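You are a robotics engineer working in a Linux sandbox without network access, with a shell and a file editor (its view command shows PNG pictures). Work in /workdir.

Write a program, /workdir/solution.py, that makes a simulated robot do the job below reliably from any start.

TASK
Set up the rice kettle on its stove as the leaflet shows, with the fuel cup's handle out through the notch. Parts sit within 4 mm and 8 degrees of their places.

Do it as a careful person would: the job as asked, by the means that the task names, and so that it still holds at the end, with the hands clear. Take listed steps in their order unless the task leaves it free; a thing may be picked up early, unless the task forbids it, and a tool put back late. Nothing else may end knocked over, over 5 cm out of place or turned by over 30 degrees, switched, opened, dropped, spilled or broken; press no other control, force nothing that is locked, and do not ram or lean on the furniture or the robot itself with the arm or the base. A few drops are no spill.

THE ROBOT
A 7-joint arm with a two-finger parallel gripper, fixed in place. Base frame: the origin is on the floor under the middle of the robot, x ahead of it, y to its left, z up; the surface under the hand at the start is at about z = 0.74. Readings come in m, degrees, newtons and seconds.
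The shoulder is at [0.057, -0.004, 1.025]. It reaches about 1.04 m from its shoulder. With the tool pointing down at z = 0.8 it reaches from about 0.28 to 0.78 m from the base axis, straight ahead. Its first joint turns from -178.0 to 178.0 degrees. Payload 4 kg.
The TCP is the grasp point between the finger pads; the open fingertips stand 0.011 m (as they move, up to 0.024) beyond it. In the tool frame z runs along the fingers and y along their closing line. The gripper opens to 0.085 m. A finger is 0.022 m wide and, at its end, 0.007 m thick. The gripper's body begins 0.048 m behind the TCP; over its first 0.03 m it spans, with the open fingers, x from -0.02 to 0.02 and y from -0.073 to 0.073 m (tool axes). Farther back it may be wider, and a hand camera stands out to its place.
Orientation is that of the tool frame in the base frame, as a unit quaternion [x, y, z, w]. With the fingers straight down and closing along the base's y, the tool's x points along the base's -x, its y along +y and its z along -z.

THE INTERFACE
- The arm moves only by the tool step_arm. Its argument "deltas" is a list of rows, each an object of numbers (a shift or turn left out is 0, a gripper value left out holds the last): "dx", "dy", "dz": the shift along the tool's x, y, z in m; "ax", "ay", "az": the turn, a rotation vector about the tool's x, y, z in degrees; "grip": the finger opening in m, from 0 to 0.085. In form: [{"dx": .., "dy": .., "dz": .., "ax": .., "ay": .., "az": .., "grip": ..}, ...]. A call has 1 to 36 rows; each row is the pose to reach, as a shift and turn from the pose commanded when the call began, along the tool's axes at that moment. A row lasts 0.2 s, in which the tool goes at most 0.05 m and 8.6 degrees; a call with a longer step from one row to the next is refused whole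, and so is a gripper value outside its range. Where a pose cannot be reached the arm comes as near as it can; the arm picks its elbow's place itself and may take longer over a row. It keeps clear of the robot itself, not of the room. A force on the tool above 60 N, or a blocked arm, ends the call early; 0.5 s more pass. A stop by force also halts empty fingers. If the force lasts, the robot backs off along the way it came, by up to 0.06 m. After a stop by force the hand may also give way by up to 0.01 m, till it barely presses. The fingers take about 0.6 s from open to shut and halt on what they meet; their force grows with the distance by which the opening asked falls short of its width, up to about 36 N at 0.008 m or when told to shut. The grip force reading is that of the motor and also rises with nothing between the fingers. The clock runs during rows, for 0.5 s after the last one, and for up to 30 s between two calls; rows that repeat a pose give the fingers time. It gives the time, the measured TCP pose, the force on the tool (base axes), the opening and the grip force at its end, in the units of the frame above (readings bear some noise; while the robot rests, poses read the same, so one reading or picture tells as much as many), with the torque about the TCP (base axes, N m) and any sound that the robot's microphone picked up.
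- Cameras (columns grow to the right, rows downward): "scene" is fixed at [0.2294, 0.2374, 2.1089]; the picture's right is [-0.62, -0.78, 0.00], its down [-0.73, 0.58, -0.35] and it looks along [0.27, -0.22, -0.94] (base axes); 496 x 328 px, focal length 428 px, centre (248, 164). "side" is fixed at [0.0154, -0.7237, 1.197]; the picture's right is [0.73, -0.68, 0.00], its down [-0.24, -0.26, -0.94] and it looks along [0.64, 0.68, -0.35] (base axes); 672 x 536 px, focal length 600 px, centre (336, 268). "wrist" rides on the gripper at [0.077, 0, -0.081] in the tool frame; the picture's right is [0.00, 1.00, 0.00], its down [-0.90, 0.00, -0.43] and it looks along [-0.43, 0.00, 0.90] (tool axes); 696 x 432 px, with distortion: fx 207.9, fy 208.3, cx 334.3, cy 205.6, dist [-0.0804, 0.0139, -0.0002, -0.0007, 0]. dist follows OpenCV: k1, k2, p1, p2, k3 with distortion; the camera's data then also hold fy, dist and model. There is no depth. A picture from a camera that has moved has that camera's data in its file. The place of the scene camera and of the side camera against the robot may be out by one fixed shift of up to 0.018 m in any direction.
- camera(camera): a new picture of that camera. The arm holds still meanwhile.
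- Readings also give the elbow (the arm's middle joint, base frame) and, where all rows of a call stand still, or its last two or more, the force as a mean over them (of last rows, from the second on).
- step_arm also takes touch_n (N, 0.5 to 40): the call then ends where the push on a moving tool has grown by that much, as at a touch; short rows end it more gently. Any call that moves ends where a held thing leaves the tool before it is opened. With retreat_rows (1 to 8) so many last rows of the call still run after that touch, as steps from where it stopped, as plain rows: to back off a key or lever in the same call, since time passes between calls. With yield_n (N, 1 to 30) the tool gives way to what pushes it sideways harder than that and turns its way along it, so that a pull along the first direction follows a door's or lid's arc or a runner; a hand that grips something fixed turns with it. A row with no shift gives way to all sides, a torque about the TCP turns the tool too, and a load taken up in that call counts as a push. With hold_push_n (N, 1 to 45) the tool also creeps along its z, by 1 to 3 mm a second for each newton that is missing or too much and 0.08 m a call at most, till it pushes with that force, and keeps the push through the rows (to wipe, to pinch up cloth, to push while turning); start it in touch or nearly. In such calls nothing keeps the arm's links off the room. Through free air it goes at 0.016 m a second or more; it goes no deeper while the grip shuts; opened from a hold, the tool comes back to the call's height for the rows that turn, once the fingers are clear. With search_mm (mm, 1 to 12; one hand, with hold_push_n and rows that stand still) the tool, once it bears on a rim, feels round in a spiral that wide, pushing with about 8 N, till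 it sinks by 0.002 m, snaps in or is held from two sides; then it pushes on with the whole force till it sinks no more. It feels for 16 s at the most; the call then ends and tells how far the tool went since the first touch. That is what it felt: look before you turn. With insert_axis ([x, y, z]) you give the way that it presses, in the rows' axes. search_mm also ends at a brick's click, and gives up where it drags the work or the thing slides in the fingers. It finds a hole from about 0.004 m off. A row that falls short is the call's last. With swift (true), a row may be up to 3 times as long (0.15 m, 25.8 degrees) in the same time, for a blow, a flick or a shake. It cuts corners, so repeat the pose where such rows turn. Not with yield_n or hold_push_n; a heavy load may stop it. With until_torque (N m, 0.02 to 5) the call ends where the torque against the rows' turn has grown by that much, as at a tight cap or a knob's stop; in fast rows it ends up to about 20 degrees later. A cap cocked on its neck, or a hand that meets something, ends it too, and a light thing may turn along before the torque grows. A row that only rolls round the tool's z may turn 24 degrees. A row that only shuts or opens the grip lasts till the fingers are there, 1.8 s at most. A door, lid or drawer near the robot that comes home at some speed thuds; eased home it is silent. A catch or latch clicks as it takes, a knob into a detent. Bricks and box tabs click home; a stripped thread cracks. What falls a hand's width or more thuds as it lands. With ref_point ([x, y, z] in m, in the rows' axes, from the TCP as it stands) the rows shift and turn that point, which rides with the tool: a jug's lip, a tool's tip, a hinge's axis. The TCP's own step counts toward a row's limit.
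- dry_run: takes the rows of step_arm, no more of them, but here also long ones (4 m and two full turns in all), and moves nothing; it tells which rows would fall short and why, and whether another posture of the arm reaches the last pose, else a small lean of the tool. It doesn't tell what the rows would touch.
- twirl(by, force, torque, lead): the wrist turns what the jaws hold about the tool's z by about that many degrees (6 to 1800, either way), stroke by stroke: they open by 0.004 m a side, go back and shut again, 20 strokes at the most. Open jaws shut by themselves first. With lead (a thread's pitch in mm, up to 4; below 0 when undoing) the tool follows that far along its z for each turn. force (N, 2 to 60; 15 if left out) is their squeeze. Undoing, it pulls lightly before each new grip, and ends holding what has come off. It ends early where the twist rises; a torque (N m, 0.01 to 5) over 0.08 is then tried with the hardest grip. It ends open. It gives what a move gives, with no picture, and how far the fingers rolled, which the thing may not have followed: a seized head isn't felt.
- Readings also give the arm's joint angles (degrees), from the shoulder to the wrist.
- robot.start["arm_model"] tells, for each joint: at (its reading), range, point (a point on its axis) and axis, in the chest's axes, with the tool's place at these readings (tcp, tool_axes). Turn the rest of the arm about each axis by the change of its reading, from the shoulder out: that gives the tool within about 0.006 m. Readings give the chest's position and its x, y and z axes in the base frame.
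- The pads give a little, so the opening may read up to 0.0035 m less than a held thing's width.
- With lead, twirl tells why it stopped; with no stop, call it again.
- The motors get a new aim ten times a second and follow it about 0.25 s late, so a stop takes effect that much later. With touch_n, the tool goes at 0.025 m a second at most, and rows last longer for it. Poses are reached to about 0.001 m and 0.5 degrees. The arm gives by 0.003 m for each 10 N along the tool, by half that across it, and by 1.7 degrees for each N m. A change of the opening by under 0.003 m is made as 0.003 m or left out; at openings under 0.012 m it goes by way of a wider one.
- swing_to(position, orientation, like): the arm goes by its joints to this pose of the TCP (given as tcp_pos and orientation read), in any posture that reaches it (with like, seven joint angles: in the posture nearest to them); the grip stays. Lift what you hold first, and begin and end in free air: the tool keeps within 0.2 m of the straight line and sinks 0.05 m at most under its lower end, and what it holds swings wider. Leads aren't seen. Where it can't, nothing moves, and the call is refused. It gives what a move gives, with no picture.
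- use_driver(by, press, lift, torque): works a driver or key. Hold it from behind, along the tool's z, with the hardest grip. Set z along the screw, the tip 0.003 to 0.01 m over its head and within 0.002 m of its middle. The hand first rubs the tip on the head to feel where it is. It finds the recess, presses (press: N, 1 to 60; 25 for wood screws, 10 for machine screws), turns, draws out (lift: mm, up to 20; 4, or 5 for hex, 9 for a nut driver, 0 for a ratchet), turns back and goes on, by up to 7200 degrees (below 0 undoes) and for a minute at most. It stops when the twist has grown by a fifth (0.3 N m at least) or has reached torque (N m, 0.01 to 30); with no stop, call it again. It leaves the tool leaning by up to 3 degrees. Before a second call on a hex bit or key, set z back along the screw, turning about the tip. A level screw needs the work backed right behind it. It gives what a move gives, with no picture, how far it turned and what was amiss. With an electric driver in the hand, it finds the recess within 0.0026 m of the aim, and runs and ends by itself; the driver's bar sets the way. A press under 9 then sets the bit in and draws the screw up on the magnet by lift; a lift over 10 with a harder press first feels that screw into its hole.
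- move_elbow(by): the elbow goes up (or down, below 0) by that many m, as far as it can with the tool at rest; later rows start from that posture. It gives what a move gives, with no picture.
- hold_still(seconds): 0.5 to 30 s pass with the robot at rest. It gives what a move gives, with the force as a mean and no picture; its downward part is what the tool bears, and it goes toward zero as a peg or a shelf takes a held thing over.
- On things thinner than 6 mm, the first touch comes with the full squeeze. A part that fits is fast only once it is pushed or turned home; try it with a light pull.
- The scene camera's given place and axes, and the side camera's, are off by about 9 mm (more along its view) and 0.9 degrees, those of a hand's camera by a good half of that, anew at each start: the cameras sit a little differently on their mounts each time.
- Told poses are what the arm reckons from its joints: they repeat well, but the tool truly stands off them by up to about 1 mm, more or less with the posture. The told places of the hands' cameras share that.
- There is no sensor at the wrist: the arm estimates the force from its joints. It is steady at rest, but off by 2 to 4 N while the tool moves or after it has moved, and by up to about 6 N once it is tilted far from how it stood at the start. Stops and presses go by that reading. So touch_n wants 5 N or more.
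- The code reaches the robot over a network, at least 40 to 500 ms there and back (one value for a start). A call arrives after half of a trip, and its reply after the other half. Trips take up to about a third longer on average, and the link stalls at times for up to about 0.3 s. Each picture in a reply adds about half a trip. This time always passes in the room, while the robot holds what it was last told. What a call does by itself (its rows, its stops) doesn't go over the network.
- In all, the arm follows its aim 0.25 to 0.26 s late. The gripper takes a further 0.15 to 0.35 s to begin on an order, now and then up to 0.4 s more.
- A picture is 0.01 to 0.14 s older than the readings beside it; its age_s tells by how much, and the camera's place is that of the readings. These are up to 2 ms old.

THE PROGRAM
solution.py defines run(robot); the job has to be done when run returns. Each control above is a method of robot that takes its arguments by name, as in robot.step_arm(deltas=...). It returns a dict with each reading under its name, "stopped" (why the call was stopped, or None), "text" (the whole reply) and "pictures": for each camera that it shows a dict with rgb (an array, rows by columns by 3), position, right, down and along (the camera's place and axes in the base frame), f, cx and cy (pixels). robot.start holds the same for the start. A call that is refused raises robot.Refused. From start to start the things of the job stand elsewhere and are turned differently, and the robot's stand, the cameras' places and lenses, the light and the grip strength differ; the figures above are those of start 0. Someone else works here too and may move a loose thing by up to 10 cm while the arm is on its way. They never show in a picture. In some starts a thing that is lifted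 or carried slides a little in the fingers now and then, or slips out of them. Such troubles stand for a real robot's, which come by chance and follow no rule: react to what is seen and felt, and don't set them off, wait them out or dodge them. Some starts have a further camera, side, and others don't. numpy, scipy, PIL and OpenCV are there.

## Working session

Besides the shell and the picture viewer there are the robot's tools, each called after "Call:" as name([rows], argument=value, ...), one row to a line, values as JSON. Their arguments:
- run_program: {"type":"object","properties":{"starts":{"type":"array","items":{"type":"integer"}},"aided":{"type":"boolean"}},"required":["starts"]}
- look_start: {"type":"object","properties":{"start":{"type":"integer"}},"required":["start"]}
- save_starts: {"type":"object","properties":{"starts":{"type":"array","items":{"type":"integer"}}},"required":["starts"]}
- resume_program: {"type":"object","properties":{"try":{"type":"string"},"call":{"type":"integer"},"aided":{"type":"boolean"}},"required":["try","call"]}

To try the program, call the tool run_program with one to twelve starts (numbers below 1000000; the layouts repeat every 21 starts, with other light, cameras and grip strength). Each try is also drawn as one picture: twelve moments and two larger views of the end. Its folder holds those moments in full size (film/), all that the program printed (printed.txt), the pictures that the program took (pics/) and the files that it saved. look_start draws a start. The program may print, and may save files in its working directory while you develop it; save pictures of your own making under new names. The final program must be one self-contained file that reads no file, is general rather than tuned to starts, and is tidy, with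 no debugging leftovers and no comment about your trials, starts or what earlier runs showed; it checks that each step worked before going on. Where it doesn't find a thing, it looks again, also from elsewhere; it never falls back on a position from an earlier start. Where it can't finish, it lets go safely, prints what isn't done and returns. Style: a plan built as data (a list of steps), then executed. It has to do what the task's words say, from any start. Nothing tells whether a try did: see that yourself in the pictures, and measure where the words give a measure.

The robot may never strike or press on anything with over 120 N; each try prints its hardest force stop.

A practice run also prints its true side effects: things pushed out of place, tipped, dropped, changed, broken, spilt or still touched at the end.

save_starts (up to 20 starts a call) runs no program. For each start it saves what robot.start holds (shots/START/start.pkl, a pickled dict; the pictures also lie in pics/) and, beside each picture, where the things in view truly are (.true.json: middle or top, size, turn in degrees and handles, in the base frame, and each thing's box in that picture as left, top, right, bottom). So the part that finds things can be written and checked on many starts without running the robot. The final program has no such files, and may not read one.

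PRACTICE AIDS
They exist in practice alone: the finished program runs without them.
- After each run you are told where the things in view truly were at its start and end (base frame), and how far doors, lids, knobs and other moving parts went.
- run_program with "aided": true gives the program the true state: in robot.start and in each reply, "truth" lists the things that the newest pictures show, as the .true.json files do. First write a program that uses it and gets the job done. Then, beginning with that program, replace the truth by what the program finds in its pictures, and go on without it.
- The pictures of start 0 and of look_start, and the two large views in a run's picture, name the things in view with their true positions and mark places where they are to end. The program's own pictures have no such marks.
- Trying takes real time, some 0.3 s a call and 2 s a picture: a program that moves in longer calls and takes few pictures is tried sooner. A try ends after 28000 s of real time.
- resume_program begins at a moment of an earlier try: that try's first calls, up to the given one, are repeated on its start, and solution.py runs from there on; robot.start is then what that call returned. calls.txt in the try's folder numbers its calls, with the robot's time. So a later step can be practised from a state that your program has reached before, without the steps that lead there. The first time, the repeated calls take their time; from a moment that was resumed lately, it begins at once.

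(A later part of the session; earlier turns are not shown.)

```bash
        """How awkward a pose of the hand is; infinite where it cannot be taken."""
        if not (in_reach(hand) and in_reach(hand + rise * UP)):
            return np.inf
        points = hand(hand_points(opening))
        gap = min(clearance(points, scene), self.backdrop_gap(points))
        if gap < 0.003:
            return np.inf
        stretch = norm(hand(WRIST) - SHOULDER)
        return (max(0.0, 0.025 - gap) * 200 + max(0.0, abs(roll(hand)) - 130) / 10
                + max(0.0, stretch - 0.66) * 20 + max(0.0, 0.32 - stretch) * 20)

    def plan_direct(self, step, pose):
        """The handiest grip that takes the part at `pose` and also sets it in its place, or None."""
        part, best = step.part, (np.inf, None)
        loose = without(self.scene, part, *self.stack)
        goals = self.alike(part, self.goal(step))
        for pinch in PINCHES[part]:
            hand = pinch.hand()
            taking = self.cost(pose @ hand, pinch.opening(), without(self.scene, part), LOOK_HEIGHT)
            if taking >= best[0]:
                continue
            for goal in sorted(goals, key=lambda g: abs(roll(g @ hand) - roll(pose @ hand))):
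                cost = taking + abs(roll(goal @ hand) - roll(pose @ hand)) / 120
                if cost < best[0]:
                    cost += self.cost(goal @ hand, pinch.width + 0.01, loose, step.hover + 0.01)
                    best = min(best, (cost, (Grip(pinch, hand), goal)), key=lambda option: option[0])
        return best[1]

    def plan_shift(self, part):
        """The handiest grip, upright or leaning, that lifts the part where it stands."""
        pose, best = self.scene[part], (np.inf, None)
        leans = [0, 10, -10, 17, -17, 24, -24, 30, -30, 36, -36]
        cants = [0, 8, -8, 16, -16, 22, -22] if part is LID else [0]
        for lean, cant, pinch in product(leans, cants, SHIFTING_PINCHES.get(part, []) + PINCHES[part]):
            cost = abs(lean) / 10 + abs(cant) / 3
            if cost >= best[0] or (cant and pinch.width > 0.02):
                continue
            hand = pinch.hand(lean, cant)
            cost += self.cost(pose @ hand, pinch.opening(cant), without(self.scene, part), LOOK_HEIGHT)
            if cost < best[0] and part.distance(hand(hand_points(pinch.opening(cant)))).min() > 0.0005:
                best = cost, Grip(pinch, hand, cant)
        if best[1] is None:
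            raise Setback(f"no grip reaches the {part.name}")
        return best[1]

    def free_spots(self, part, pose):
        """Clear poses on the table within easy reach, the nearest and least obstructed first."""
        others, spots = without(self.scene, part), []
        for shift, turn in product(grid(0.36, 0.03), (0, 45, -45, 90, -90) if part.period else (0,)):
            spot = Pose.upright(np.r_[(pose.p + shift)[:2], TABLE_Z], pose.yaw + turn)
            if not (0.36 < norm((spot.p - BASE_AXIS)[:2]) < 0.64 and spot.p[0] > 0.4 and abs(spot.p[1]) < 0.48):
                continue
            gap = clearance(spot(part.skin[::3]), others)
            if gap > 0.025:
                way = np.vstack([Pose(p, spot.R)(part.skin[::3]) for p in np.linspace(pose.p, spot.p, 8)[2:]])
                spots.append((norm(shift) + 3 * headroom(way, others, 0.008) + 3 * max(0.0, 0.06 - gap)
                              + abs(turn) / 2000, spot))
        return [spot for _, spot in sorted(spots, key=lambda option: option[0])]

    # -------------------------------------------------------------------------------------- handling

    def pick(self, part, grip):
        """Takes the part; False, with the hand still empty, if it proves to lie otherwise than was thought."""
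        arm, planned = self.arm, self.scene[part]
        opening = grip.pinch.opening(grip.cant)
        self.travel(planned @ grip.hand + LOOK_HEIGHT * UP, opening)
        self.refresh(arm.look(), part)
        if part not in self.scene:
            return False
        pose = self.scene[part]
        turn = wrap(pose.yaw - planned.yaw, part.period) if part.period else 0.0
        if norm((pose.p - planned.p)[:2]) > 0.008 or abs(turn) > 8:
            return False
        pose = Pose.upright(pose.p, planned.yaw + turn)
        hand = pose @ grip.hand
        self.go(hand + (part.height - grip.pinch.point[2] + 0.012) * UP, pace=0.02)
        if arm.feel_toward(hand, 0.005, 8.0) and arm.pose.p[2] > hand.p[2] + 0.003:
            raise Setback(f"the fingers met something on the way to the {part.name}")
        arm.grip(0.0)
        if not -0.004 < arm.opening - grip.pinch.width < 0.004 + abs(grip.cant) / 2000:
            raise Setback(f"the fingers did not close on the {part.name}")
        self.held = part, arm.pose.inverse @ pose, min(arm.opening, grip.pinch.width)
        del self.scene[part]
        self.go(arm.pose + 0.02 * UP, pace=0.008)
        if grip.cant:
            pads = Pose((0, 0, fingertip(grip.pinch.width) - 0.006))
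            self.held = part, pads @ Pose(R=rot((grip.cant, 0, 0))) @ pads.inverse @ self.held[1], self.held[2]
        self.measure_held(arm.look())
        return True

    def release(self):
        """Opens the jaws a little and draws them straight up."""
        arm, (part, in_hand, width) = self.arm, self.held
        self.scene[part], self.held = arm.pose @ in_hand, None
        arm.grip(max(width + 0.008, 0.018))
        self.go(into_reach(arm.pose + 0.04 * UP), pace=0.012)
        self.go(into_reach(arm.pose + 0.04 * UP), max(width + 0.02, 0.05), pace=0.02)

    def set_down(self, spot):
        """Sets the held part on the table."""
        part, in_hand, _ = self.held
        hand = spot @ in_hand.inverse
        self.travel(hand + 0.015 * UP, least=0.015)
        self.arm.feel_toward(hand + -0.006 * UP, 0.002, 6.0)
        self.check_hold()
        self.release()
        self.scene[part] = spot
        self.refresh(self.arm.look(), part)

    def bring_near(self, step):
        """Moves a part that cannot go to its place directly to a spot from where it can."""
        part = step.part
        if not self.pick(part, self.plan_shift(part)):
            return
        part, in_hand, width = self.held
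        for spot in self.free_spots(part, self.arm.pose @ in_hand):
            if self.cost(spot @ in_hand.inverse, width + 0.02, self.scene, 0.08) < 3 and self.plan_direct(step, spot):
                return self.set_down(spot)
        raise Setback(f"there is no room for the {part.name}")

    def seat(self, step, turn):
        """Lines the held part up over its place and lowers it until it sits at the right depth."""
        arm, part = self.arm, step.part

        def placing():
            goal = self.goal(step)
            return Pose.upright(goal.p, goal.yaw + turn if part.period else (arm.pose @ self.held[1]).yaw)

        self.travel(Pose.upright(self.goal(step).p, self.goal(step).yaw + turn) @ self.held[1].inverse + step.hover * UP)
        for _ in range(4):
            view = arm.look()
            pose = self.measure_held(view)
            if not self.refresh_stack(view, {part: pose}):
                raise Setback("the stack is not where it was")
            hand = placing() @ self.held[1].inverse
            self.go(hand + (step.hover - 0.004) * UP, pace=0.004, turn=3.0)
            arm.feel_toward(at_height(hand, min(arm.pose.p[2], hand.p[2] + 0.008)), 0.004, 7.0) or \
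                arm.feel_toward(hand + -0.005 * UP, 0.0015, 7.0)
            self.check_hold()
            if (arm.pose @ self.held[1]).p[2] < placing().p[2] + 0.0025:
                return placing()
            self.go(at_height(arm.pose, hand.p[2] + step.hover), pace=0.01)
        raise Setback(f"the {part.name} did not sink into its place")

    def inspect(self, step, goal):
        """Checks from above that the part sits in its place."""
        view = self.arm.look()
        part, before = step.part, self.scene[step.base].p
        placed = {part: self.scene.pop(part)}
        if not self.refresh_stack(view, placed):
            raise Setback("the stack is not where it was")
        goal += self.scene[step.base].p - before
        seen = fit(view, part, best_overlay(view, part, [goal], grid(0.003, 0.001), self.scene), self.scene, AT_REST)
        self.scene[part] = seen.pose
        if not seen.sure or norm((seen.pose.p - goal.p)[:2]) > 0.003 or abs(wrap(seen.pose.yaw - goal.yaw)) > 5:
            raise Setback(f"the {part.name} does not sit in its place")
        self.stack.append(part)

    def attempt(self, step):
        part = step.part
        for _ in range(8):
            if part not in self.scene:
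                self.search(part)
            plan = self.plan_direct(step, self.scene[part])
            if plan is None:
                self.bring_near(step)
            elif self.pick(part, plan[0]):
                goal = self.seat(step, plan[1].yaw - self.goal(step).yaw)
                self.release()
                return self.inspect(step, goal)
        raise Setback(f"the {part.name} could not be taken")

    def recover(self, part):
        """Gets the hand empty and clear after a setback."""
        if self.held:
            part, in_hand, width = self.held
            self.set_down(self.free_spots(part, self.arm.pose @ in_hand)[0])
        else:
            self.arm.grip(max(self.arm.opening + 0.01, 0.03))
            self.arm.move(into_reach(self.arm.pose + 0.06 * UP))
            self.scene.pop(part, None)

    def carry_out(self, step):
        for _ in range(ATTEMPTS):
            try:
                return self.attempt(step)
            except Setback as setback:
                print(f"{step.part.name}: {setback}")
                self.recover(step.part)
        raise Setback(f"the {step.part.name} could not be set in its place")


def run(robot):
    job = Job(robot)
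    try:
        job.take_stock()
        for step in PLAN:
            job.carry_out(step)
    except Setback as setback:
        print(f"Stopped: {setback}. Not in place:", ", ".join(s.part.name for s in PLAN if s.part not in job.stack))
    else:
        print("The rice kettle is set up.")
E
cat > dbg.py <<'E'


# ======== development wrapper ========
import pickle, traceback, time as _time
_NAMES={'slab':SLAB,'stove':STOVE,'cup':CUP,'block':FUEL,'ring':RING,'kettle':KETTLE,'insert':STEAMER,'lid':LID}
_S=dict(log=[],job=None,ctx=[],n=0,t=0.0,truth={},calls=[])
def _tp(truth):
    out={}
    for t in truth or []:
        p=_NAMES.get(t['name'].split()[-1])
        if p is None: continue
        c=np.array(t['centre']); c[2]=t['foot_top_z'][0]; yaw=t['yaw']-90
        if p is CUP: c=c-0.035*heading(yaw)
        out[p]=Pose.upright(c,yaw)
    return out
def _f(p): return f"[{p.p[0]:.4f} {p.p[1]:.4f} {p.p[2]:.4f} y{p.yaw:.1f} t{p.tilt:.1f}]"
_out=[]
def _say(*a): _out.append(f"{_S['n']:3d} {_S['t']:5.0f}s "+' '.join(str(x) for x in a))
class _Rec:
    def __init__(s,r): s._r=r; s.start=r.start; s.Refused=r.Refused; s.last=r.start
    def __getattr__(s,name):
        fn=getattr(s._r,name)
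        def call(**kw):
            r=fn(**kw); _S['n']+=1
            if name=='camera':
                j=_S['job']; pk=lambda p:(p.p,p.R)
                _S['truth']=_tp(r.get('truth'))
                _S['log'].append(dict(tag='/'.join(_S['ctx']),n=_S['n'],last={k:v for k,v in s.last.items() if k not in('pictures','truth','arm_model')},pic=r['pictures'][kw['camera']],truth=r.get('truth'),
                    mount=pk(j.arm.mount),scene={p.name:pk(q) for p,q in j.scene.items()},stack=[p.name for p in j.stack],held=j.held and (_hp(j).name,pk(_hh(j))),leaflet=j.leaflet and pk(j.leaflet)))
                _say('  pic',len(_S['log'])-1,'/'.join(_S['ctx']))
            elif name!='dry_run':
                s.last=r; _S['t']=r['time']
                _S['calls'].append((_S['n'],name,{k:v for k,v in kw.items() if k!='deltas'},{k:v for k,v in r.items() if k not in('pictures','truth')}))
                extra=[l for l in r['text'].split('\n') if l.split(':')[0] not in ('time','tcp_pos','orientation','wrist_force','ft_torque','width','gripper_force','joint angles','elbow','chest position','chest axes',"joints allow a turn about the tool's z of")]
                if extra: _say('  #',' | '.join(extra)[:150],r['tcp_pos'],r['width'],r['wrist_force'])
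            return r
        return call
def _hp(j): return j.held[0] if isinstance(j.held,tuple) else j.held.part
def _hh(j): return j.held[1] if isinstance(j.held,tuple) else j.held.pose
def _wrap(name,after=None):
    if not hasattr(Job,name): return
    fn=getattr(Job,name)
    def w(self,*a,**k):
        _S['job']=self; x=a[0] if a else None
        pn=getattr(getattr(x,'part',x),'name','')
        before=(dict(self.scene),self.held and _hh(self))
        _S['ctx'].append(name+(':'+pn if pn and not any(pn in c for c in _S['ctx']) else ''))
        try:
            r=fn(self,*a,**k)
            if after: after(self,a,r,before)
            return r
        except Setback as e:
            if not hasattr(e,'said'): e.said=1; _say('SETBACK',name,e)
            raise
        finally: _S['ctx'].pop()
    setattr(Job,name,w)
def _err(part,pose):
    t=_S['truth'].get(part)
    return '' if t is None else f" err {((pose.p-t.p)*1e3).round(1)}"+(f" {wrap(pose.yaw-t.yaw,part.period):.1f}" if part.period else '')
def _stock(j,a,r,b):
    _say('mount',(j.arm.mount.p*1e3).round(2),rotvec(j.arm.mount.R).round(2),'leaflet',_f(j.leaflet))
    for p,q in j.scene.items(): _say('   ',p.name,_f(q))
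_wrap('take_stock',_stock); _wrap('search',_stock)
_wrap('refresh',lambda j,a,r,b:_say('refresh',a[1].name,_f(j.scene[a[1]])+_err(a[1],j.scene[a[1]]) if a[1] in j.scene else 'LOST',_S.get('q')))
_wrap('refresh_stack',lambda j,a,r,b:_say('stack',r,((j.scene[SLAB].p-b[0][SLAB].p)*1e3).round(2),_err(j.stack[-1],j.scene[j.stack[-1]])))
def _mh(j,a,r,b):
    d=_hh(j)@b[1].inverse
    _say('held',((_hh(j).p-b[1].p)*1e3).round(1),rotvec(d.R).round(1),_S.get('q'),'w',j.arm.opening,_err(_hp(j),r))
_wrap('measure_held',_mh)
_wrap('pick',lambda j,a,r,b:_say('pick',a[0].name,r,'J',j.arm.state['joint angles'],'lean',round(180-j.arm.pose.tilt)))
_wrap('seat',lambda j,a,r,b:_say('seated',a[0].part.name,(((j.arm.pose@_hh(j)).p-r.p)*1e3).round(1),j.arm.state['wrist_force']))
_wrap('inspect',lambda j,a,r,b:_say('inspect',a[0].part.name,((j.scene[a[0].part].p-j.goal(a[0]).p)*1e3).round(1),round(wrap(j.scene[a[0].part].yaw-j.goal(a[0]).yaw,a[0].part.period or 1e-9),1),_S.get('q'),_err(a[0].part,j.scene[a[0].part])))
for _n in ('survey','calibrate_on','bring_near','set_down','recover','shift','relocate_stack','stand_up','check_all'): _wrap(_n)
_judge=judge
def judge(*a,**k):
    r=_judge(*a,**k); _S['q']=f"q{r.quality:.2f} s{r.shown:.2f}"; return r
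_run=run
def run(robot):
    t0=_time.process_time()
    try: _run(_Rec(robot))
    except Exception: _say(traceback.format_exc()); print(traceback.format_exc()[-600:])
    _say('cpu',round(_time.process_time()-t0))
    open('trace.txt','w').write('\n'.join(_out)+'\n')
    pickle.dump(_S['log'],open('log.pkl','wb')); pickle.dump(_S['calls'],open('calls.pkl','wb'))
E
cat > build.sh <<'E'
#!/bin/bash
cd /workdir/dev
if [ "$1" = final ]; then cat p[1-9]_*.py > ../solution.py; else cat p[1-9]_*.py dbg.py $1 > ../solution.py; fi
python3 -c "import ast;ast.parse(open('../solution.py').read())"; wc -l ../solution.py
E
chmod +x build.sh; ./build.sh; sed -i 's/p\[1-4\]_/p[1-9]_/' ../my/lib.py
cd ../my; cat > t1.py <<'E'
from lib import *
import time
class R: start=shot(0)['last']
for s in range(20):
    l=shot(s); v=mkview(l,Pose()); c,lf=find_leaflet(v)
    j=Job(R); j.scene=tposes(l['truth']); j.leaflet=lf if c>0.1 else Pose.upright((0.85,0,0.74),180); t0=time.time(); out=[]
    for st in PLAN:
        p=j.plan_direct(st,j.scene[st.part])
        if p is None:
            try: g=j.plan_shift(st.part); out.append(f"{st.part.name}:fetch(l{180-g.hand.tilt:.0f},c{g.cant},r{roll(j.scene[st.part]@g.hand):.0f})")
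            except Setback: out.append(st.part.name+':NONE')
        elif abs(roll(j.scene[st.part]@p[0].hand))>150: out.append(f"{st.part.name}:r{roll(j.scene[st.part]@p[0].hand):.0f}")
        j.scene[st.part]=j.goal(st); j.stack.append(st.part)
    print(s,round(c,2),lf.p[:2].round(3),round(lf.yaw%360,1),out,round(time.time()-t0,1))
E
python3 t1.py
```

```text
1232 ../solution.py
0 0.18 [ 0.848 -0.23 ] 180.0 ['fuel cup:r170', 'steamer:fetch(l24,c0,r-4)'] 1.1
1 0.2 [ 0.843 -0.07 ] 178.0 ['steamer:fetch(l10,c0,r-4)'] 1.0
2 0.12 [0.858 0.19 ] 181.0 ['fuel cup:fetch(l17,c0,r3)'] 1.2
3 0.28 [0.845 0.08 ] 181.5 [] 1.0
4 0.02 [0.715 0.11 ] 150.0 ['steamer:fetch(l10,c0,r-5)', 'lid:fetch(l22,c22,r-81)'] 1.5
5 0.17 [0.848 0.19 ] 180.5 [] 1.3
6 0.23 [0.823 0.1  ] 177.0 ['steamer:fetch(l10,c0,r-3)'] 1.0
7 0.19 [0.868 0.24 ] 180.0 ['ring:fetch(l10,c0,r41)'] 1.4
8 0.27 [0.845 0.07 ] 178.5 ['fuel cup:fetch(l10,c0,r-11)', 'fuel block:fetch(l10,c0,r-11)'] 1.2
9 0.01 [ 0.7  -0.29] 150.0 ['fuel cup:r-176', 'lid:fetch(l19,c8,r-86)'] 1.0
10 0.12 [0.858 0.3  ] 178.0 ['fuel cup:r170', 'fuel block:fetch(l17,c0,r4)', 'lid:fetch(l24,c0,r64)'] 1.1
11 0.3 [ 0.855 -0.06 ] 181.5 ['fuel cup:fetch(l0,c0,r-120)', 'fuel block:fetch(l17,c0,r-6)', 'lid:fetch(l0,c0,r100)'] 1.1
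12 0.23 [0.853 0.14 ] 182.0 ['fuel cup:fetch(l0,c0,r-121)', 'ring:fetch(l10,c0,r40)'] 1.0
13 0.13 [0.83 0.27] 180.0 ['steamer:fetch(l10,c0,r-0)'] 1.1
14 0.28 [ 0.855 -0.06 ] 179.0 ['fuel cup:fetch(l0,c0,r101)', 'steamer:fetch(l10,c0,r-1)'] 1.2
15 0.27 [0.853 0.15 ] 180.0 ['ring:fetch(l10,c0,r-42)'] 1.0
16 0.2 [0.838 0.12 ] 179.5 ['steamer:fetch(l17,c0,r-1)'] 1.0
17 0.27 [0.85 0.09] 180.0 ['fuel block:fetch(l10,c0,r49)'] 1.1
18 0.09 [ 0.845 -0.08 ] 181.5 ['fuel cup:r178', 'steamer:fetch(l30,c0,r-7)', 'lid:fetch(l10,c0,r18)'] 1.0
19 0.21 [ 0.895 -0.13 ] 183.0 ['fuel block:fetch(l30,c0,r-9)', 'lid:fetch(l0,c0,r71)'] 1.4
```

```bash
cd /workdir/dev; wc -l *.py; cat build.sh; cat p1_geometry.py p2_parts.py
```

```text
   49 base.py
   84 dbg.py
  161 p1_geometry.py
  107 p2_parts.py
  288 p3_vision.py
  191 p4_arm.py
  401 p5_job.py
 1281 total
#!/bin/bash
cd /workdir/dev
if [ "$1" = final ]; then cat p[1-9]_*.py > ../solution.py; else cat p[1-9]_*.py dbg.py $1 > ../solution.py; fi
python3 -c "import ast;ast.parse(open('../solution.py').read())"; wc -l ../solution.py
"""Sets up the rice kettle set in the leaflet's order: stove, fuel cup, fuel, ring, kettle, steamer, lid.

The parts are found by fitting their known shapes to the hand camera's pictures.  Each is measured
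before it is gripped, again in the hand just over its seat, and once more after it is let go.
Lengths are in metres and angles in degrees.
"""
from dataclasses import dataclass
from functools import lru_cache
from itertools import product

import cv2
import numpy as np
from scipy.spatial.transform import Rotation

TABLE_Z = 0.74
UP = np.array([0.0, 0.0, 1.0])


# ------------------------------------------------------------------------------------------ geometry

def rot(vector):
    return Rotation.from_rotvec(vector, degrees=True).as_matrix()


def rotvec(matrix):
    return Rotation.from_matrix(matrix).as_rotvec(degrees=True)


def heading(yaw):
    return np.array([np.cos(np.radians(yaw)), np.sin(np.radians(yaw)), 0.0])


def bearing(vector):
    return np.degrees(np.arctan2(vector[1], vector[0]))


def wrap(angle, period=360.0):
    return (angle + period / 2) % period - period / 2


def norm(vectors):
    return np.linalg.norm(vectors, axis=-1)


class Pose:
    """A frame: rotation matrix R and origin p.  Calling it carries points out of the frame."""

    def __init__(self, p=(0.0, 0.0, 0.0), R=np.eye(3)):
        self.p, self.R = np.array(p, float), R

    @classmethod
    def upright(cls, p, yaw=0.0):
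        return cls(p, rot(yaw * UP))

    @classmethod
    def of_step(cls, step):
        return cls(step[:3], rot(step[3:]))

    def __call__(self, points):
        return np.asarray(points) @ self.R.T + self.p

    def __matmul__(self, other):
        return Pose(self(other.p), self.R @ other.R)

    def __add__(self, shift):
        return Pose(self.p + shift, self.R)

    @property
    def inverse(self):
        return Pose(-self.p @ self.R, self.R.T)

    @property
    def yaw(self):
        return bearing((self.R[0, 0] + self.R[1, 1], self.R[1, 0] - self.R[0, 1]))

    @property
    def tilt(self):
        return np.degrees(np.arccos(np.clip(self.R[2, 2], -1, 1)))


def slab_span(start, way, low, high):
    """The stretch of the parameter over which start + t * way lies between low and high."""
    way = np.where(np.abs(way) < 1e-9, 1e-9, way)
    first, second = (low - start) / way, (high - start) / way
    return np.minimum(first, second), np.maximum(first, second)


@dataclass
class Tube:
    """A solid round the z axis; a disc where the bore is 0."""
    bore: float
    radius: float
    foot: float
    top: float

    def blocks(self, points, eye, pad):
        way = eye - points
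        enter, leave = slab_span(points[:, 2], way[:, 2], self.foot - pad, self.top + pad)
        enter, leave = np.maximum(enter, 0), np.minimum(leave, 1)
        flat, along = points[:, :2], way[:, :2]
        closest = np.clip(-(flat * along).sum(1) / ((along ** 2).sum(1) + 1e-12), enter, leave)
        near, first, last = (norm(flat + t[:, None] * along) for t in (closest, enter, leave))
        return (enter < leave) & (near < self.radius + pad) & (np.maximum(first, last) > self.bore - pad)

    def distance(self, points):
        r, z = norm(points[:, :2]), points[:, 2]
        across = np.maximum(r - self.radius, self.bore - r) if self.bore else r - self.radius
        gaps = np.c_[across, np.maximum(z - self.top, self.foot - z)]
        return norm(np.maximum(gaps, 0)) + np.minimum(gaps.max(1), 0)

    def skin(self, spacing):
        levels = np.linspace(self.foot, self.top, 2 + int((self.top - self.foot) / spacing))
        return np.vstack([circle(self.radius, z, spacing=spacing)[:, :3] for z in levels])


class Box:
    """A solid given by its extents along x, y and z."""

    def __init__(self, x, y, z):
        self.low, self.high = np.sort([x, y, z]).T

    def blocks(self, points, eye, pad):
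        enter, leave = slab_span(points, eye - points, self.low - pad, self.high + pad)
        return np.maximum(enter.max(1), 0) < np.minimum(leave.min(1), 1)

    def distance(self, points):
        gaps = np.maximum(self.low - points, points - self.high)
        return norm(np.maximum(gaps, 0)) + np.minimum(gaps.max(1), 0)

    def skin(self, spacing):
        axes = [np.linspace(a, b, 2 + int((b - a) / spacing)) for a, b in zip(self.low, self.high)]
        points = np.stack(np.meshgrid(*axes), -1).reshape(-1, 3)
        return points[self.distance(points) > -1e-6]


def circle(radius, z, gap=0.0, spacing=0.003):
    """Edge points and their tangents round the z axis, leaving out `gap` degrees to either side of x."""
    count = max(12, int(2 * np.pi * radius / spacing))
    angles = (np.arange(count) + 0.5) * 2 * np.pi / count - np.pi
    angles = angles[np.abs(angles) > np.radians(gap)]
    c, s = np.cos(angles), np.sin(angles)
    return np.c_[radius * c, radius * s, z + 0 * c, -s, c, 0 * c]


def line(start, end, spacing=0.003):
    """Edge points and their tangents along a straight edge."""
    start, way = np.array(start), np.subtract(end, start)
    count = max(3, int(norm(way) / spacing))
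    points = start + np.linspace(0, 1, count + 2)[1:-1, None] * way
    return np.c_[points, np.tile(way / norm(way), (count, 1))]


def outline(x, y, z):
    corners = [(x[0], y[0], z), (x[1], y[0], z), (x[1], y[1], z), (x[0], y[1], z)]
    return np.vstack([line(corners[i - 1], corners[i]) for i in range(4)])


def mirrored(edge):
    return np.vstack([edge, edge * [1, -1, 1, 1, -1, 1]])


# ------------------------------------------------------------------------------------------ the parts
# A part's frame stands at the middle of its foot, with x toward the front of the finished set.

@dataclass(eq=False)
class Part:
    name: str
    solids: list
    rims: list           # (radius, height) of the round edges that show from above
    edges: list          # further edges
    faces: list          # (colour, inner radius, outer radius, height) of what shows from above
    period: float = 0.0  # the turn after which it looks the same; 0 for a round part
    gap: float = 0.0     # half the angle over which the rims are broken at the front

    def __post_init__(self):
        rims = [circle(radius, z, self.gap, min(0.003, radius / 6)) for radius, z in self.rims]
        self.points, self.tangents = np.hsplit(np.vstack(rims + self.edges), 2)
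        self.skin = np.vstack([solid.skin(0.012) for solid in self.solids])
        self.height = self.skin[:, 2].max()
        self.radius = max(solid.radius for solid in self.solids if isinstance(solid, Tube))

    def distance(self, points):
        return np.min([solid.distance(points) for solid in self.solids], axis=0)


SLAB = Part(
    "slab", [Tube(0, 0.078, 0, 0.012), Tube(0.0595, 0.078, 0.012, 0.019)],
    rims=[(0.0777, 0.019), (0.0594, 0.019)], edges=[circle(0.0777, 0.002)],
    faces=[("slate", 0, 0.074, 0.019)])
STOVE = Part(
    "stove", [Tube(0, 0.058, 0, 0.008), Tube(0.05, 0.058, 0.008, 0.08)],
    rims=[(0.0578, 0.08), (0.0502, 0.08)],
    edges=[circle(0.058, 0.002), mirrored(line((0.049, 0.0097, 0.08), (0.057, 0.0109, 0.08), spacing=0.0007)),
           mirrored(line((0.049, 0.0097, 0.02), (0.049, 0.0097, 0.08))),
           mirrored(line((0.057, 0.0109, 0.02), (0.057, 0.0109, 0.08)))],
    faces=[("clay", 0.052, 0.056, 0.08)], period=360, gap=13)
CUP = Part(
    "fuel cup", [Tube(0, 0.024, 0, 0.008), Tube(0.0205, 0.024, 0.008, 0.023),
                 Box((0.024, 0.061), (-0.005, 0.005), (0.014, 0.02)),
                 Box((0.061, 0.094), (-0.007, 0.007), (0.013, 0.027))],
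    rims=[(0.024, 0.0225)],
    edges=[circle(0.0237, 0.002, gap=15), mirrored(line((0.026, 0.005, 0.019), (0.06, 0.005, 0.019))),
           outline((0.061, 0.094), (-0.007, 0.007), 0.0255)],
    faces=[("iron", 0, 0.021, 0.023)], period=360, gap=15)
FUEL = Part(
    "fuel block", [Tube(0, 0.018, 0, 0.03)],
    rims=[(0.0175, 0.0297)], edges=[circle(0.018, 0.0115)],
    faces=[("blue", 0, 0.015, 0.03)])
RING = Part(
    "ring", [Tube(0.045, 0.049, 0, 0.008), Tube(0.045, 0.061, 0.008, 0.018)],
    rims=[(0.0609, 0.018), (0.046, 0.018)], edges=[circle(0.0608, 0.008), circle(0.045, 0)],
    faces=[("iron", 0.048, 0.058, 0.018)])
KETTLE = Part(
    "kettle", [Tube(0, 0.03, 0, 0.005), Tube(0.03, 0.04, 0.005, 0.03), Tube(0.04, 0.058, 0.03, 0.033),
               Tube(0.043, 0.046, 0.033, 0.072)],
    rims=[(0.046, 0.072), (0.0428, 0.072), (0.0583, 0.032)], edges=[],
    faces=[("steel", 0, 0.044, 0.072), ("steel", 0.047, 0.055, 0.033)])
STEAMER = Part(
    "steamer", [Tube(0, 0.041, 0, 0.003), Tube(0, 0.003, 0.003, 0.016), Tube(0, 0.008, 0.016, 0.03)],
    rims=[(0.0411, 0.003), (0.0077, 0.029)], edges=[],
    faces=[("polished", 0.016, 0.038, 0.003), ("wood", 0, 0.005, 0.027)])
LID = Part(
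    "lid", [Tube(0, 0.041, 0, 0.006), Tube(0, 0.053, 0.006, 0.018),
            Box((0.012, 0.024), (-0.047, 0.047), (0.018, 0.042)),
            Box((-0.024, -0.012), (-0.047, 0.047), (0.018, 0.042))],
    rims=[(0.053, 0.0185)],
    edges=[circle(0.053, 0.006), outline((0.012, 0.024), (-0.047, 0.047), 0.0415),
           outline((-0.024, -0.012), (-0.047, 0.047), 0.0415)],
    faces=[("wood", 0, 0.049, 0.025)], period=180)
PARTS = [SLAB, FUEL, LID, RING, CUP, KETTLE, STOVE, STEAMER]

# Mean and spread of log(red / green), log(blue / green) and log(green), all relative to the table top.
COLOURS = {
    "table": ((0.0, -0.01, 0.0), (0.06, 0.08, 0.6)),
    "paper": ((-0.12, 0.32, 0.1), (0.08, 0.1, 0.35)),
    "slate": ((-0.13, 0.32, -0.65), (0.09, 0.11, 0.45)),
    "clay": ((-0.05, 0.11, 0.1), (0.07, 0.11, 0.5)),
    "iron": ((-0.07, 0.2, -1.7), (0.14, 0.24, 0.6)),
    "blue": ((-0.7, 0.54, -0.1), (0.3, 0.25, 0.8)),
    "steel": ((-0.07, 0.2, -0.9), (0.1, 0.16, 0.7)),
    "polished": ((-0.04, 0.15, -0.3), (0.1, 0.16, 0.8)),
    "wood": ((0.2, -0.12, -0.65), (0.1, 0.13, 0.6)),
}


# ------------------------------------------------------------------------------------------ the hand

def fingertip(opening):
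    """How far the fingertips stand beyond the TCP; they swing forward as the jaws shut."""
    return np.sqrt(0.057 ** 2 - (opening / 2 - 0.0055) ** 2) - 0.0328


def finger_boxes(opening):
    half, tip = opening / 2, fingertip(opening)
    boxes = [Box((-0.02, 0.02), (-0.04, 0.04), (-0.08, -0.048))]
    for side in (1, -1):
        boxes += [Box((-0.011, 0.011), (side * half, side * (half + 0.007)), (tip - 0.006, tip)),
                  Box((-0.011, 0.011), (side * half, side * (half + 0.014)), (tip - 0.043, tip - 0.006)),
                  Box((-0.018, 0.018), (side * half, side * (half + 0.036)), (tip - 0.058, tip - 0.043)),
                  Box((-0.02, 0.02), (side * min(half, 0.025), side * (0.063 + 0.3 * half)), (-0.09, tip - 0.058))]
    return boxes


WRIST_BOXES = [Box((-0.053, 0.04), (-0.04, 0.04), (-0.13, -0.078)),
               Box((0.04, 0.1), (-0.018, 0.018), (-0.115, -0.07)),
               Box((-0.046, 0.083), (-0.047, 0.047), (-0.2, -0.128))]
```

```bash
cd /workdir/dev; cat p3_vision.py
```

```text
# ------------------------------------------------------------------------------------------ vision

CELL = 0.0025
TABLE_GRID = np.stack(np.meshgrid(np.arange(0.2, 1.02, CELL), np.arange(-0.7, 0.78, CELL), [0.0], indexing="ij"), -1)[:, :, 0]

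# How far a pose may be from its guess: shifts along and turns about x, y and z.
AT_REST = np.array([0.01, 0.01, 0.0001, 0.05, 0.05, 10.0])
UNSETTLED = np.array([0.005, 0.005, 0.005, 4.0, 4.0, 10.0])
IN_HAND = np.array([0.003, 0.001, 0.002, 1.5, 3.0, 3.0])
MOUNT = np.array([0.005, 0.005, 0.005, 0.6, 0.6, 0.6])


class View:
    """A picture of the hand camera.  `mount` is the camera's true frame in its told frame."""

    def __init__(self, picture, hand, opening, mount):
        u, _, vt = np.linalg.svd(np.c_[picture["right"], picture["down"], picture["along"]])
        self.told, self.hand, self.mount = Pose(picture["position"], u @ vt), hand, mount
        self.focal = np.array([picture["f"], picture.get("fy", picture["f"])])
        self.centre = np.array([picture["cx"], picture["cy"]])
        self.distortion = picture.get("dist", np.zeros(5))
        self.rgb = cv2.GaussianBlur(np.asarray(picture["rgb"], np.float32), (0, 0), 0.7)
        self.free = self._free_of_fingers(opening)
        self.tints = self._tints()
        gx, gy = (cv2.Sobel(self.rgb, cv2.CV_32F, *order, scale=1 / 8) for order in ((1, 0), (0, 1)))
        level = cv2.blur(self.rgb.mean(2), (5, 5))[..., None] + 60
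        self.slopes = np.dstack([(gx * gx).sum(2), (gx * gy).sum(2), (gy * gy).sum(2)]) / level ** 2

    @property
    def camera(self):
        return self.told @ self.mount

    def project(self, points):
        local = self.camera.inverse(points)
        depth = np.maximum(local[..., 2], 1e-3)
        x, y = local[..., 0] / depth, local[..., 1] / depth
        k1, k2, p1, p2, k3 = self.distortion
        r2 = x * x + y * y
        gain = 1 + r2 * (k1 + r2 * (k2 + r2 * k3))
        bent = np.stack([x * gain + 2 * p1 * x * y + p2 * (r2 + 2 * x * x),
                         y * gain + 2 * p2 * x * y + p1 * (r2 + 2 * y * y)], -1)
        return np.clip(bent * self.focal + self.centre, -5000, 5000)

    def _free_of_fingers(self, opening):
        free = np.zeros(self.rgb.shape[:2], np.uint8)
        free[2:-2, 2:-2] = 1
        for box in finger_boxes(opening):
            pixels = self.project(self.hand(box.skin(0.03)))
            cv2.fillConvexPoly(free, cv2.convexHull(pixels.round().astype(np.int32)), 0)
        return cv2.erode(free, np.ones((9, 9), np.uint8)).astype(np.float32)

    def _tints(self):
        red, green, blue = np.moveaxis(np.log(self.rgb + 8), -1, 0)
        tints = np.dstack([red - green, blue - green, green])
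        table = (TABLE_GRID[::5, ::5] + TABLE_Z * UP).reshape(-1, 3)
        table = table[(table[:, 0] < 0.8) & (np.abs(table[:, 1]) < 0.55)]
        samples = self.sample(tints, self.project(table[self.sees(table, {})]))
        return tints - np.median(samples[samples[:, 1] <= np.percentile(samples[:, 1], 80)], axis=0)

    @staticmethod
    def sample(image, pixels):
        shape = pixels.shape[:-1] + image.shape[2:]
        if not pixels.size:
            return np.zeros(shape)
        rows = pixels.astype(np.float32).reshape(-1, *pixels.shape[-2:])
        return cv2.remap(image, rows, None, cv2.INTER_LINEAR).reshape(shape)

    def likeness(self, colour, pixels):
        mean, spread = COLOURS[colour]
        return np.exp(-0.5 * (((self.sample(self.tints, pixels) - mean) / spread) ** 2).sum(-1))

    def sees(self, points, scene, own=None):
        """Which points are in the picture, and hidden neither by the fingers nor by a part of the scene."""
        seen = self.sample(self.free, self.project(points)) > 0.99
        for part, pose in scene.items():
            local, eye = pose.inverse(points), pose.inverse(self.camera.p)
            for solid in part.solids:
                seen &= ~solid.blocks(local, eye, -0.0008 if part is own else 0.0003)
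        return seen

    def normals(self, points, tangents):
        pixels = self.project(points)
        along = self.project(points + 0.001 * tangents) - pixels
        return pixels, along[..., ::-1] * [1, -1] / (norm(along)[..., None] + 1e-9)

    def edginess(self, pixels, normals):
        """From 0 to 1, how clearly the picture has an edge across each normal."""
        xx, xy, yy = np.moveaxis(self.sample(self.slopes, pixels), -1, 0)
        nx, ny = np.moveaxis(normals, -1, 0)
        across = np.maximum(xx * nx * nx + 2 * xy * nx * ny + yy * ny * ny, 0)
        slope = np.sqrt(across)
        return slope / (slope + 0.04) * (across / (xx + yy + 1e-4)) ** 3

    def match(self, part, pose, scene, reach):
        """Pairs the part's visible edge points with the picture's edges up to `reach` pixels away."""
        points = pose(part.points)
        seen = self.sees(points, {**scene, part: pose}, own=part)
        pixels, normals = self.normals(points[seen], part.tangents[seen] @ pose.R.T)
        offsets = np.arange(-reach - 1, reach + 1.01, 0.25)
        profiles = sum(self.sample(self.rgb, (pixels + side * normals[:, ::-1] * [1, -1])[:, None]
                                   + offsets[:, None] * normals[:, None]) for side in (-1, 0, 1)) / 3
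        steps, offsets = norm(profiles[:, 6:] - profiles[:, :-6]), offsets[3:-3]
        before, here, after, offsets = steps[:, :-2], steps[:, 1:-1], steps[:, 2:], offsets[1:-1]
        peaks = here * (here >= before) * (here >= after) * np.exp(-0.5 * (offsets / reach) ** 2)
        best = np.arange(len(pixels)), peaks.argmax(1)
        fine = (before - after)[best] / np.minimum((before - 2 * here + after)[best], -1e-6) / 8
        found = pixels + (offsets[best[1]] + np.clip(fine, -0.25, 0.25))[:, None] * normals
        weights = (peaks[best] > 0) * self.edginess(found, normals)
        return Match(self, part.points[seen], found, normals, weights)


@dataclass
class Match:
    view: View
    points: np.ndarray
    found: np.ndarray
    normals: np.ndarray
    weights: np.ndarray

    def misses(self, pose):
        return ((self.view.project(pose(self.points)) - self.found) * self.normals).sum(1)

    def support(self, pose):
        return (self.weights * np.exp(-0.5 * self.misses(pose) ** 2)).sum() / max(len(self.weights), 1)


def solve(misses, weights, step, spread, tolerance):
    """Robust least squares on pixel misses, for a step that is expected within about `spread` of zero."""
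    for _ in range(3):
        errors = misses(step)
        slopes = np.array([misses(step + nudge) - errors for nudge in np.diag(spread / 100)]).T * 100
        weighted = slopes.T * weights / (1 + (errors / tolerance) ** 2) / 4
        step = step - spread * np.linalg.solve(weighted @ slopes + np.eye(len(step)), weighted @ errors + step / spread)
    return step


@dataclass
class Sighting:
    pose: Pose
    quality: float  # from 0 to 1, how well edges and colours agree with the picture
    shown: float    # the share of the part's edges that was in sight

    @property
    def sure(self):
        return self.quality > 0.3 and self.shown > 0.15


def without(scene, *parts):
    return {part: pose for part, pose in scene.items() if part not in parts}


def judge(view, part, pose, scene):
    match, colours = view.match(part, pose, scene, 1.5), []
    for colour, inner, outer, z in part.faces:
        points = pose(np.vstack([circle(r, z)[:, :3] for r in np.linspace(inner, outer, 4)]))
        seen = view.sees(points, without(scene, part))
        if seen.sum() > 5:
            colours.append(view.likeness(colour, view.project(points[seen])).mean())
    colour = min(1.0, np.mean(colours) / 0.4) if colours else 1.0
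    return Sighting(pose, match.support(pose) * colour, len(match.points) / len(part.points))


def fit_group(view, group, scene, spread, pivot):
    """Settles the edges of a rigid group of parts on the picture's, moving the group in the frame `pivot`."""
    def posed(step):
        motion = pivot @ Pose.of_step(step) @ pivot.inverse
        return {part: motion @ pose for part, pose in group.items()}

    def misses(step):
        return np.concatenate([match.misses(pose) for match, pose in zip(matches, posed(step).values())])

    step = np.zeros(6)
    for reach in (3, 2, 1.5):
        poses = posed(step)
        matches = [view.match(part, pose, {**scene, **poses}, reach) for part, pose in poses.items()]
        step = solve(misses, np.concatenate([match.weights for match in matches]), step, spread, reach / 3)
    return posed(step)


def fit(view, part, guess, scene, spread, pivot=None):
    return judge(view, part, fit_group(view, {part: guess}, scene, spread, pivot or guess)[part], scene)


def grid(reach, step, first=(1, 0, 0), second=(0, 1, 0)):
    ticks = np.arange(-reach, reach + step / 2, step)
    return np.array(list(product(ticks, ticks))) @ np.array([first, second], float)


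def overlay(view, part, pose, shifts, scene):
    """How well the part's edges lie on the picture's, for each of the shifts."""
    points = pose(part.points)
    seen = view.sees(points, {**scene, part: pose}, own=part)
    pixels, normals = view.normals(points[seen] + shifts[:, None], part.tangents[seen] @ pose.R.T)
    return (view.edginess(pixels, normals) - 0.2).sum(1)


def best_overlay(view, part, poses, shifts, scene):
    scores = np.array([overlay(view, part, pose, shifts, scene) for pose in poses])
    pose, shift = np.unravel_index(scores.argmax(), scores.shape)
    return poses[pose] + shifts[shift]


def find_near(view, part, guess, scene, reach=0.01):
    """Looks for an upright part within `reach` of the guess, turned any way."""
    pose = best_overlay(view, part, [guess], grid(reach, 0.00125), scene)
    if part.period:
        turns = [Pose.upright(pose.p, pose.yaw + yaw) for yaw in np.arange(0, part.period, 2.5)]
        pose = best_overlay(view, part, turns, grid(0.001, 0.001), without(scene, part))
    return fit(view, part, pose, scene, AT_REST)


def find_in_hand(view, part, expected, scene):
    """Looks for a held part that may have slid or swung between the pads."""
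    pads = view.hand @ Pose((0, 0, 0.015))
    first = fit(view, part, expected, scene, IN_HAND, pads)
    swings = [pads @ Pose(R=rot((0, swing, 0))) @ pads.inverse @ expected for swing in np.arange(-24, 25, 3)]
    slid = best_overlay(view, part, swings, grid(0.012, 0.0015, *pads.R.T[::2]), scene)
    second = fit(view, part, slid, scene, IN_HAND, pads)
    return second if second.quality > first.quality + 0.05 else first


def likely_places(view, part, foot, count=4):
    """Where on a level at height `foot` the part's rims and colours show best."""
    ticks = np.arange(-33, 34) * CELL
    across, along = np.meshgrid(ticks, ticks)
    radii, angles = np.hypot(along, across), 2 * np.arctan2(across, along)

    def gather(image, band, factor=1.0):
        return cv2.filter2D(image.astype(np.float32), -1, (band * factor / band.sum()).astype(np.float32))

    rims, colours = [], []
    for radius, z in part.rims:
        pixels = view.project(TABLE_GRID + (foot + z) * UP)
        flat = view.sample(view.rgb, pixels)
        gx, gy = np.gradient(flat / (flat.mean(2, keepdims=True) + 60) ** 0.5, axis=(0, 1))
        cos, sin, size = (gx * gx - gy * gy).sum(2), 2 * (gx * gy).sum(2), np.sqrt((gx * gx + gy * gy).sum(2))
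        gain = view.sample(view.free, pixels) / (size + 0.5) / (size + 1e-6)
        band = np.exp(-0.5 * ((radii - radius) / CELL * 1.5) ** 2)
        rims.append(gather(cos * gain, band, np.cos(angles)) + gather(sin * gain, band, np.sin(angles)))
    for colour, inner, outer, z in part.faces:
        pixels = view.project(TABLE_GRID + (foot + z) * UP)
        likeness = view.likeness(colour, pixels) * view.sample(view.free, pixels)
        colours.append(gather(likeness, (radii >= inner) & (radii <= outer)))
    score = np.maximum(np.mean(rims, axis=0), 0) * np.mean(colours, axis=0)
    peaks = np.argwhere((score == cv2.dilate(score, np.ones((9, 9)))) & (score > 0.04))
    peaks = peaks[np.argsort(-score[tuple(peaks.T)])]
    return [TABLE_GRID[tuple(peak)] + foot * UP for peak in peaks[:count]]


def find_leaflet(view):
    """The middle of the leaflet's lower edge, with x pointing to the front, and how clearly it shows."""
    yaws, along = np.arange(150, 210, 0.5), np.linspace(-0.2, 0.2, 21)
    pixels = view.project(TABLE_GRID + TABLE_Z * UP)
    paper, table = (cv2.blur(view.likeness(colour, pixels) * view.sample(view.free, pixels), (3, 3))
                    for colour in ("paper", "table"))
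    edge = np.roll(paper, -2, 0) * np.roll(table, 3, 0)
    middles = TABLE_GRID[:, ::4].reshape(-1, 3)
    middles = middles[(middles[:, 0] > 0.7) & (np.abs(middles[:, 1]) < 0.35)]
    scores = []
    for yaw in yaws:
        cells = (middles[:, None] + along[:, None] * heading(yaw + 90) - TABLE_GRID[0, 0]) / CELL
        scores.append(view.sample(edge.astype(np.float32), cells[..., 1::-1]).mean(1))
    yaw, middle = np.unravel_index(np.argmax(scores), (len(yaws), len(middles)))
    return np.max(scores), Pose.upright(middles[middle] + TABLE_Z * UP, yaws[yaw])


def calibrate(views, mount, slab):
    """Corrects the camera's mount until the slab stands at one place in all the views; returns that place."""
    def apply(step):
        corrected = Pose.of_step(step[:6])
        mount.p, mount.R = corrected.p, corrected.R
        return slab + step[6:]

    def misses(step):
        pose = apply(step)
        return np.concatenate([match.misses(pose) for match in matches])

    step, spread = np.zeros(9), np.r_[MOUNT, 0.01, 0.01, 0.0005]
    starts = [find_near(view, SLAB, slab, {}, 0.02).pose for view in views]
    for reach in (3, 2, 1.5, 1.5):
        matches = [view.match(SLAB, pose, {}, reach) for view, pose in zip(views, starts)]
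        weights = np.concatenate([match.weights for match in matches])
        for tolerance in (10 * reach, reach / 3) if not step.any() else (reach / 3,):
            step = solve(misses, weights, step, spread, tolerance)
        starts = [apply(step)] * len(views)
    return starts[0]
```

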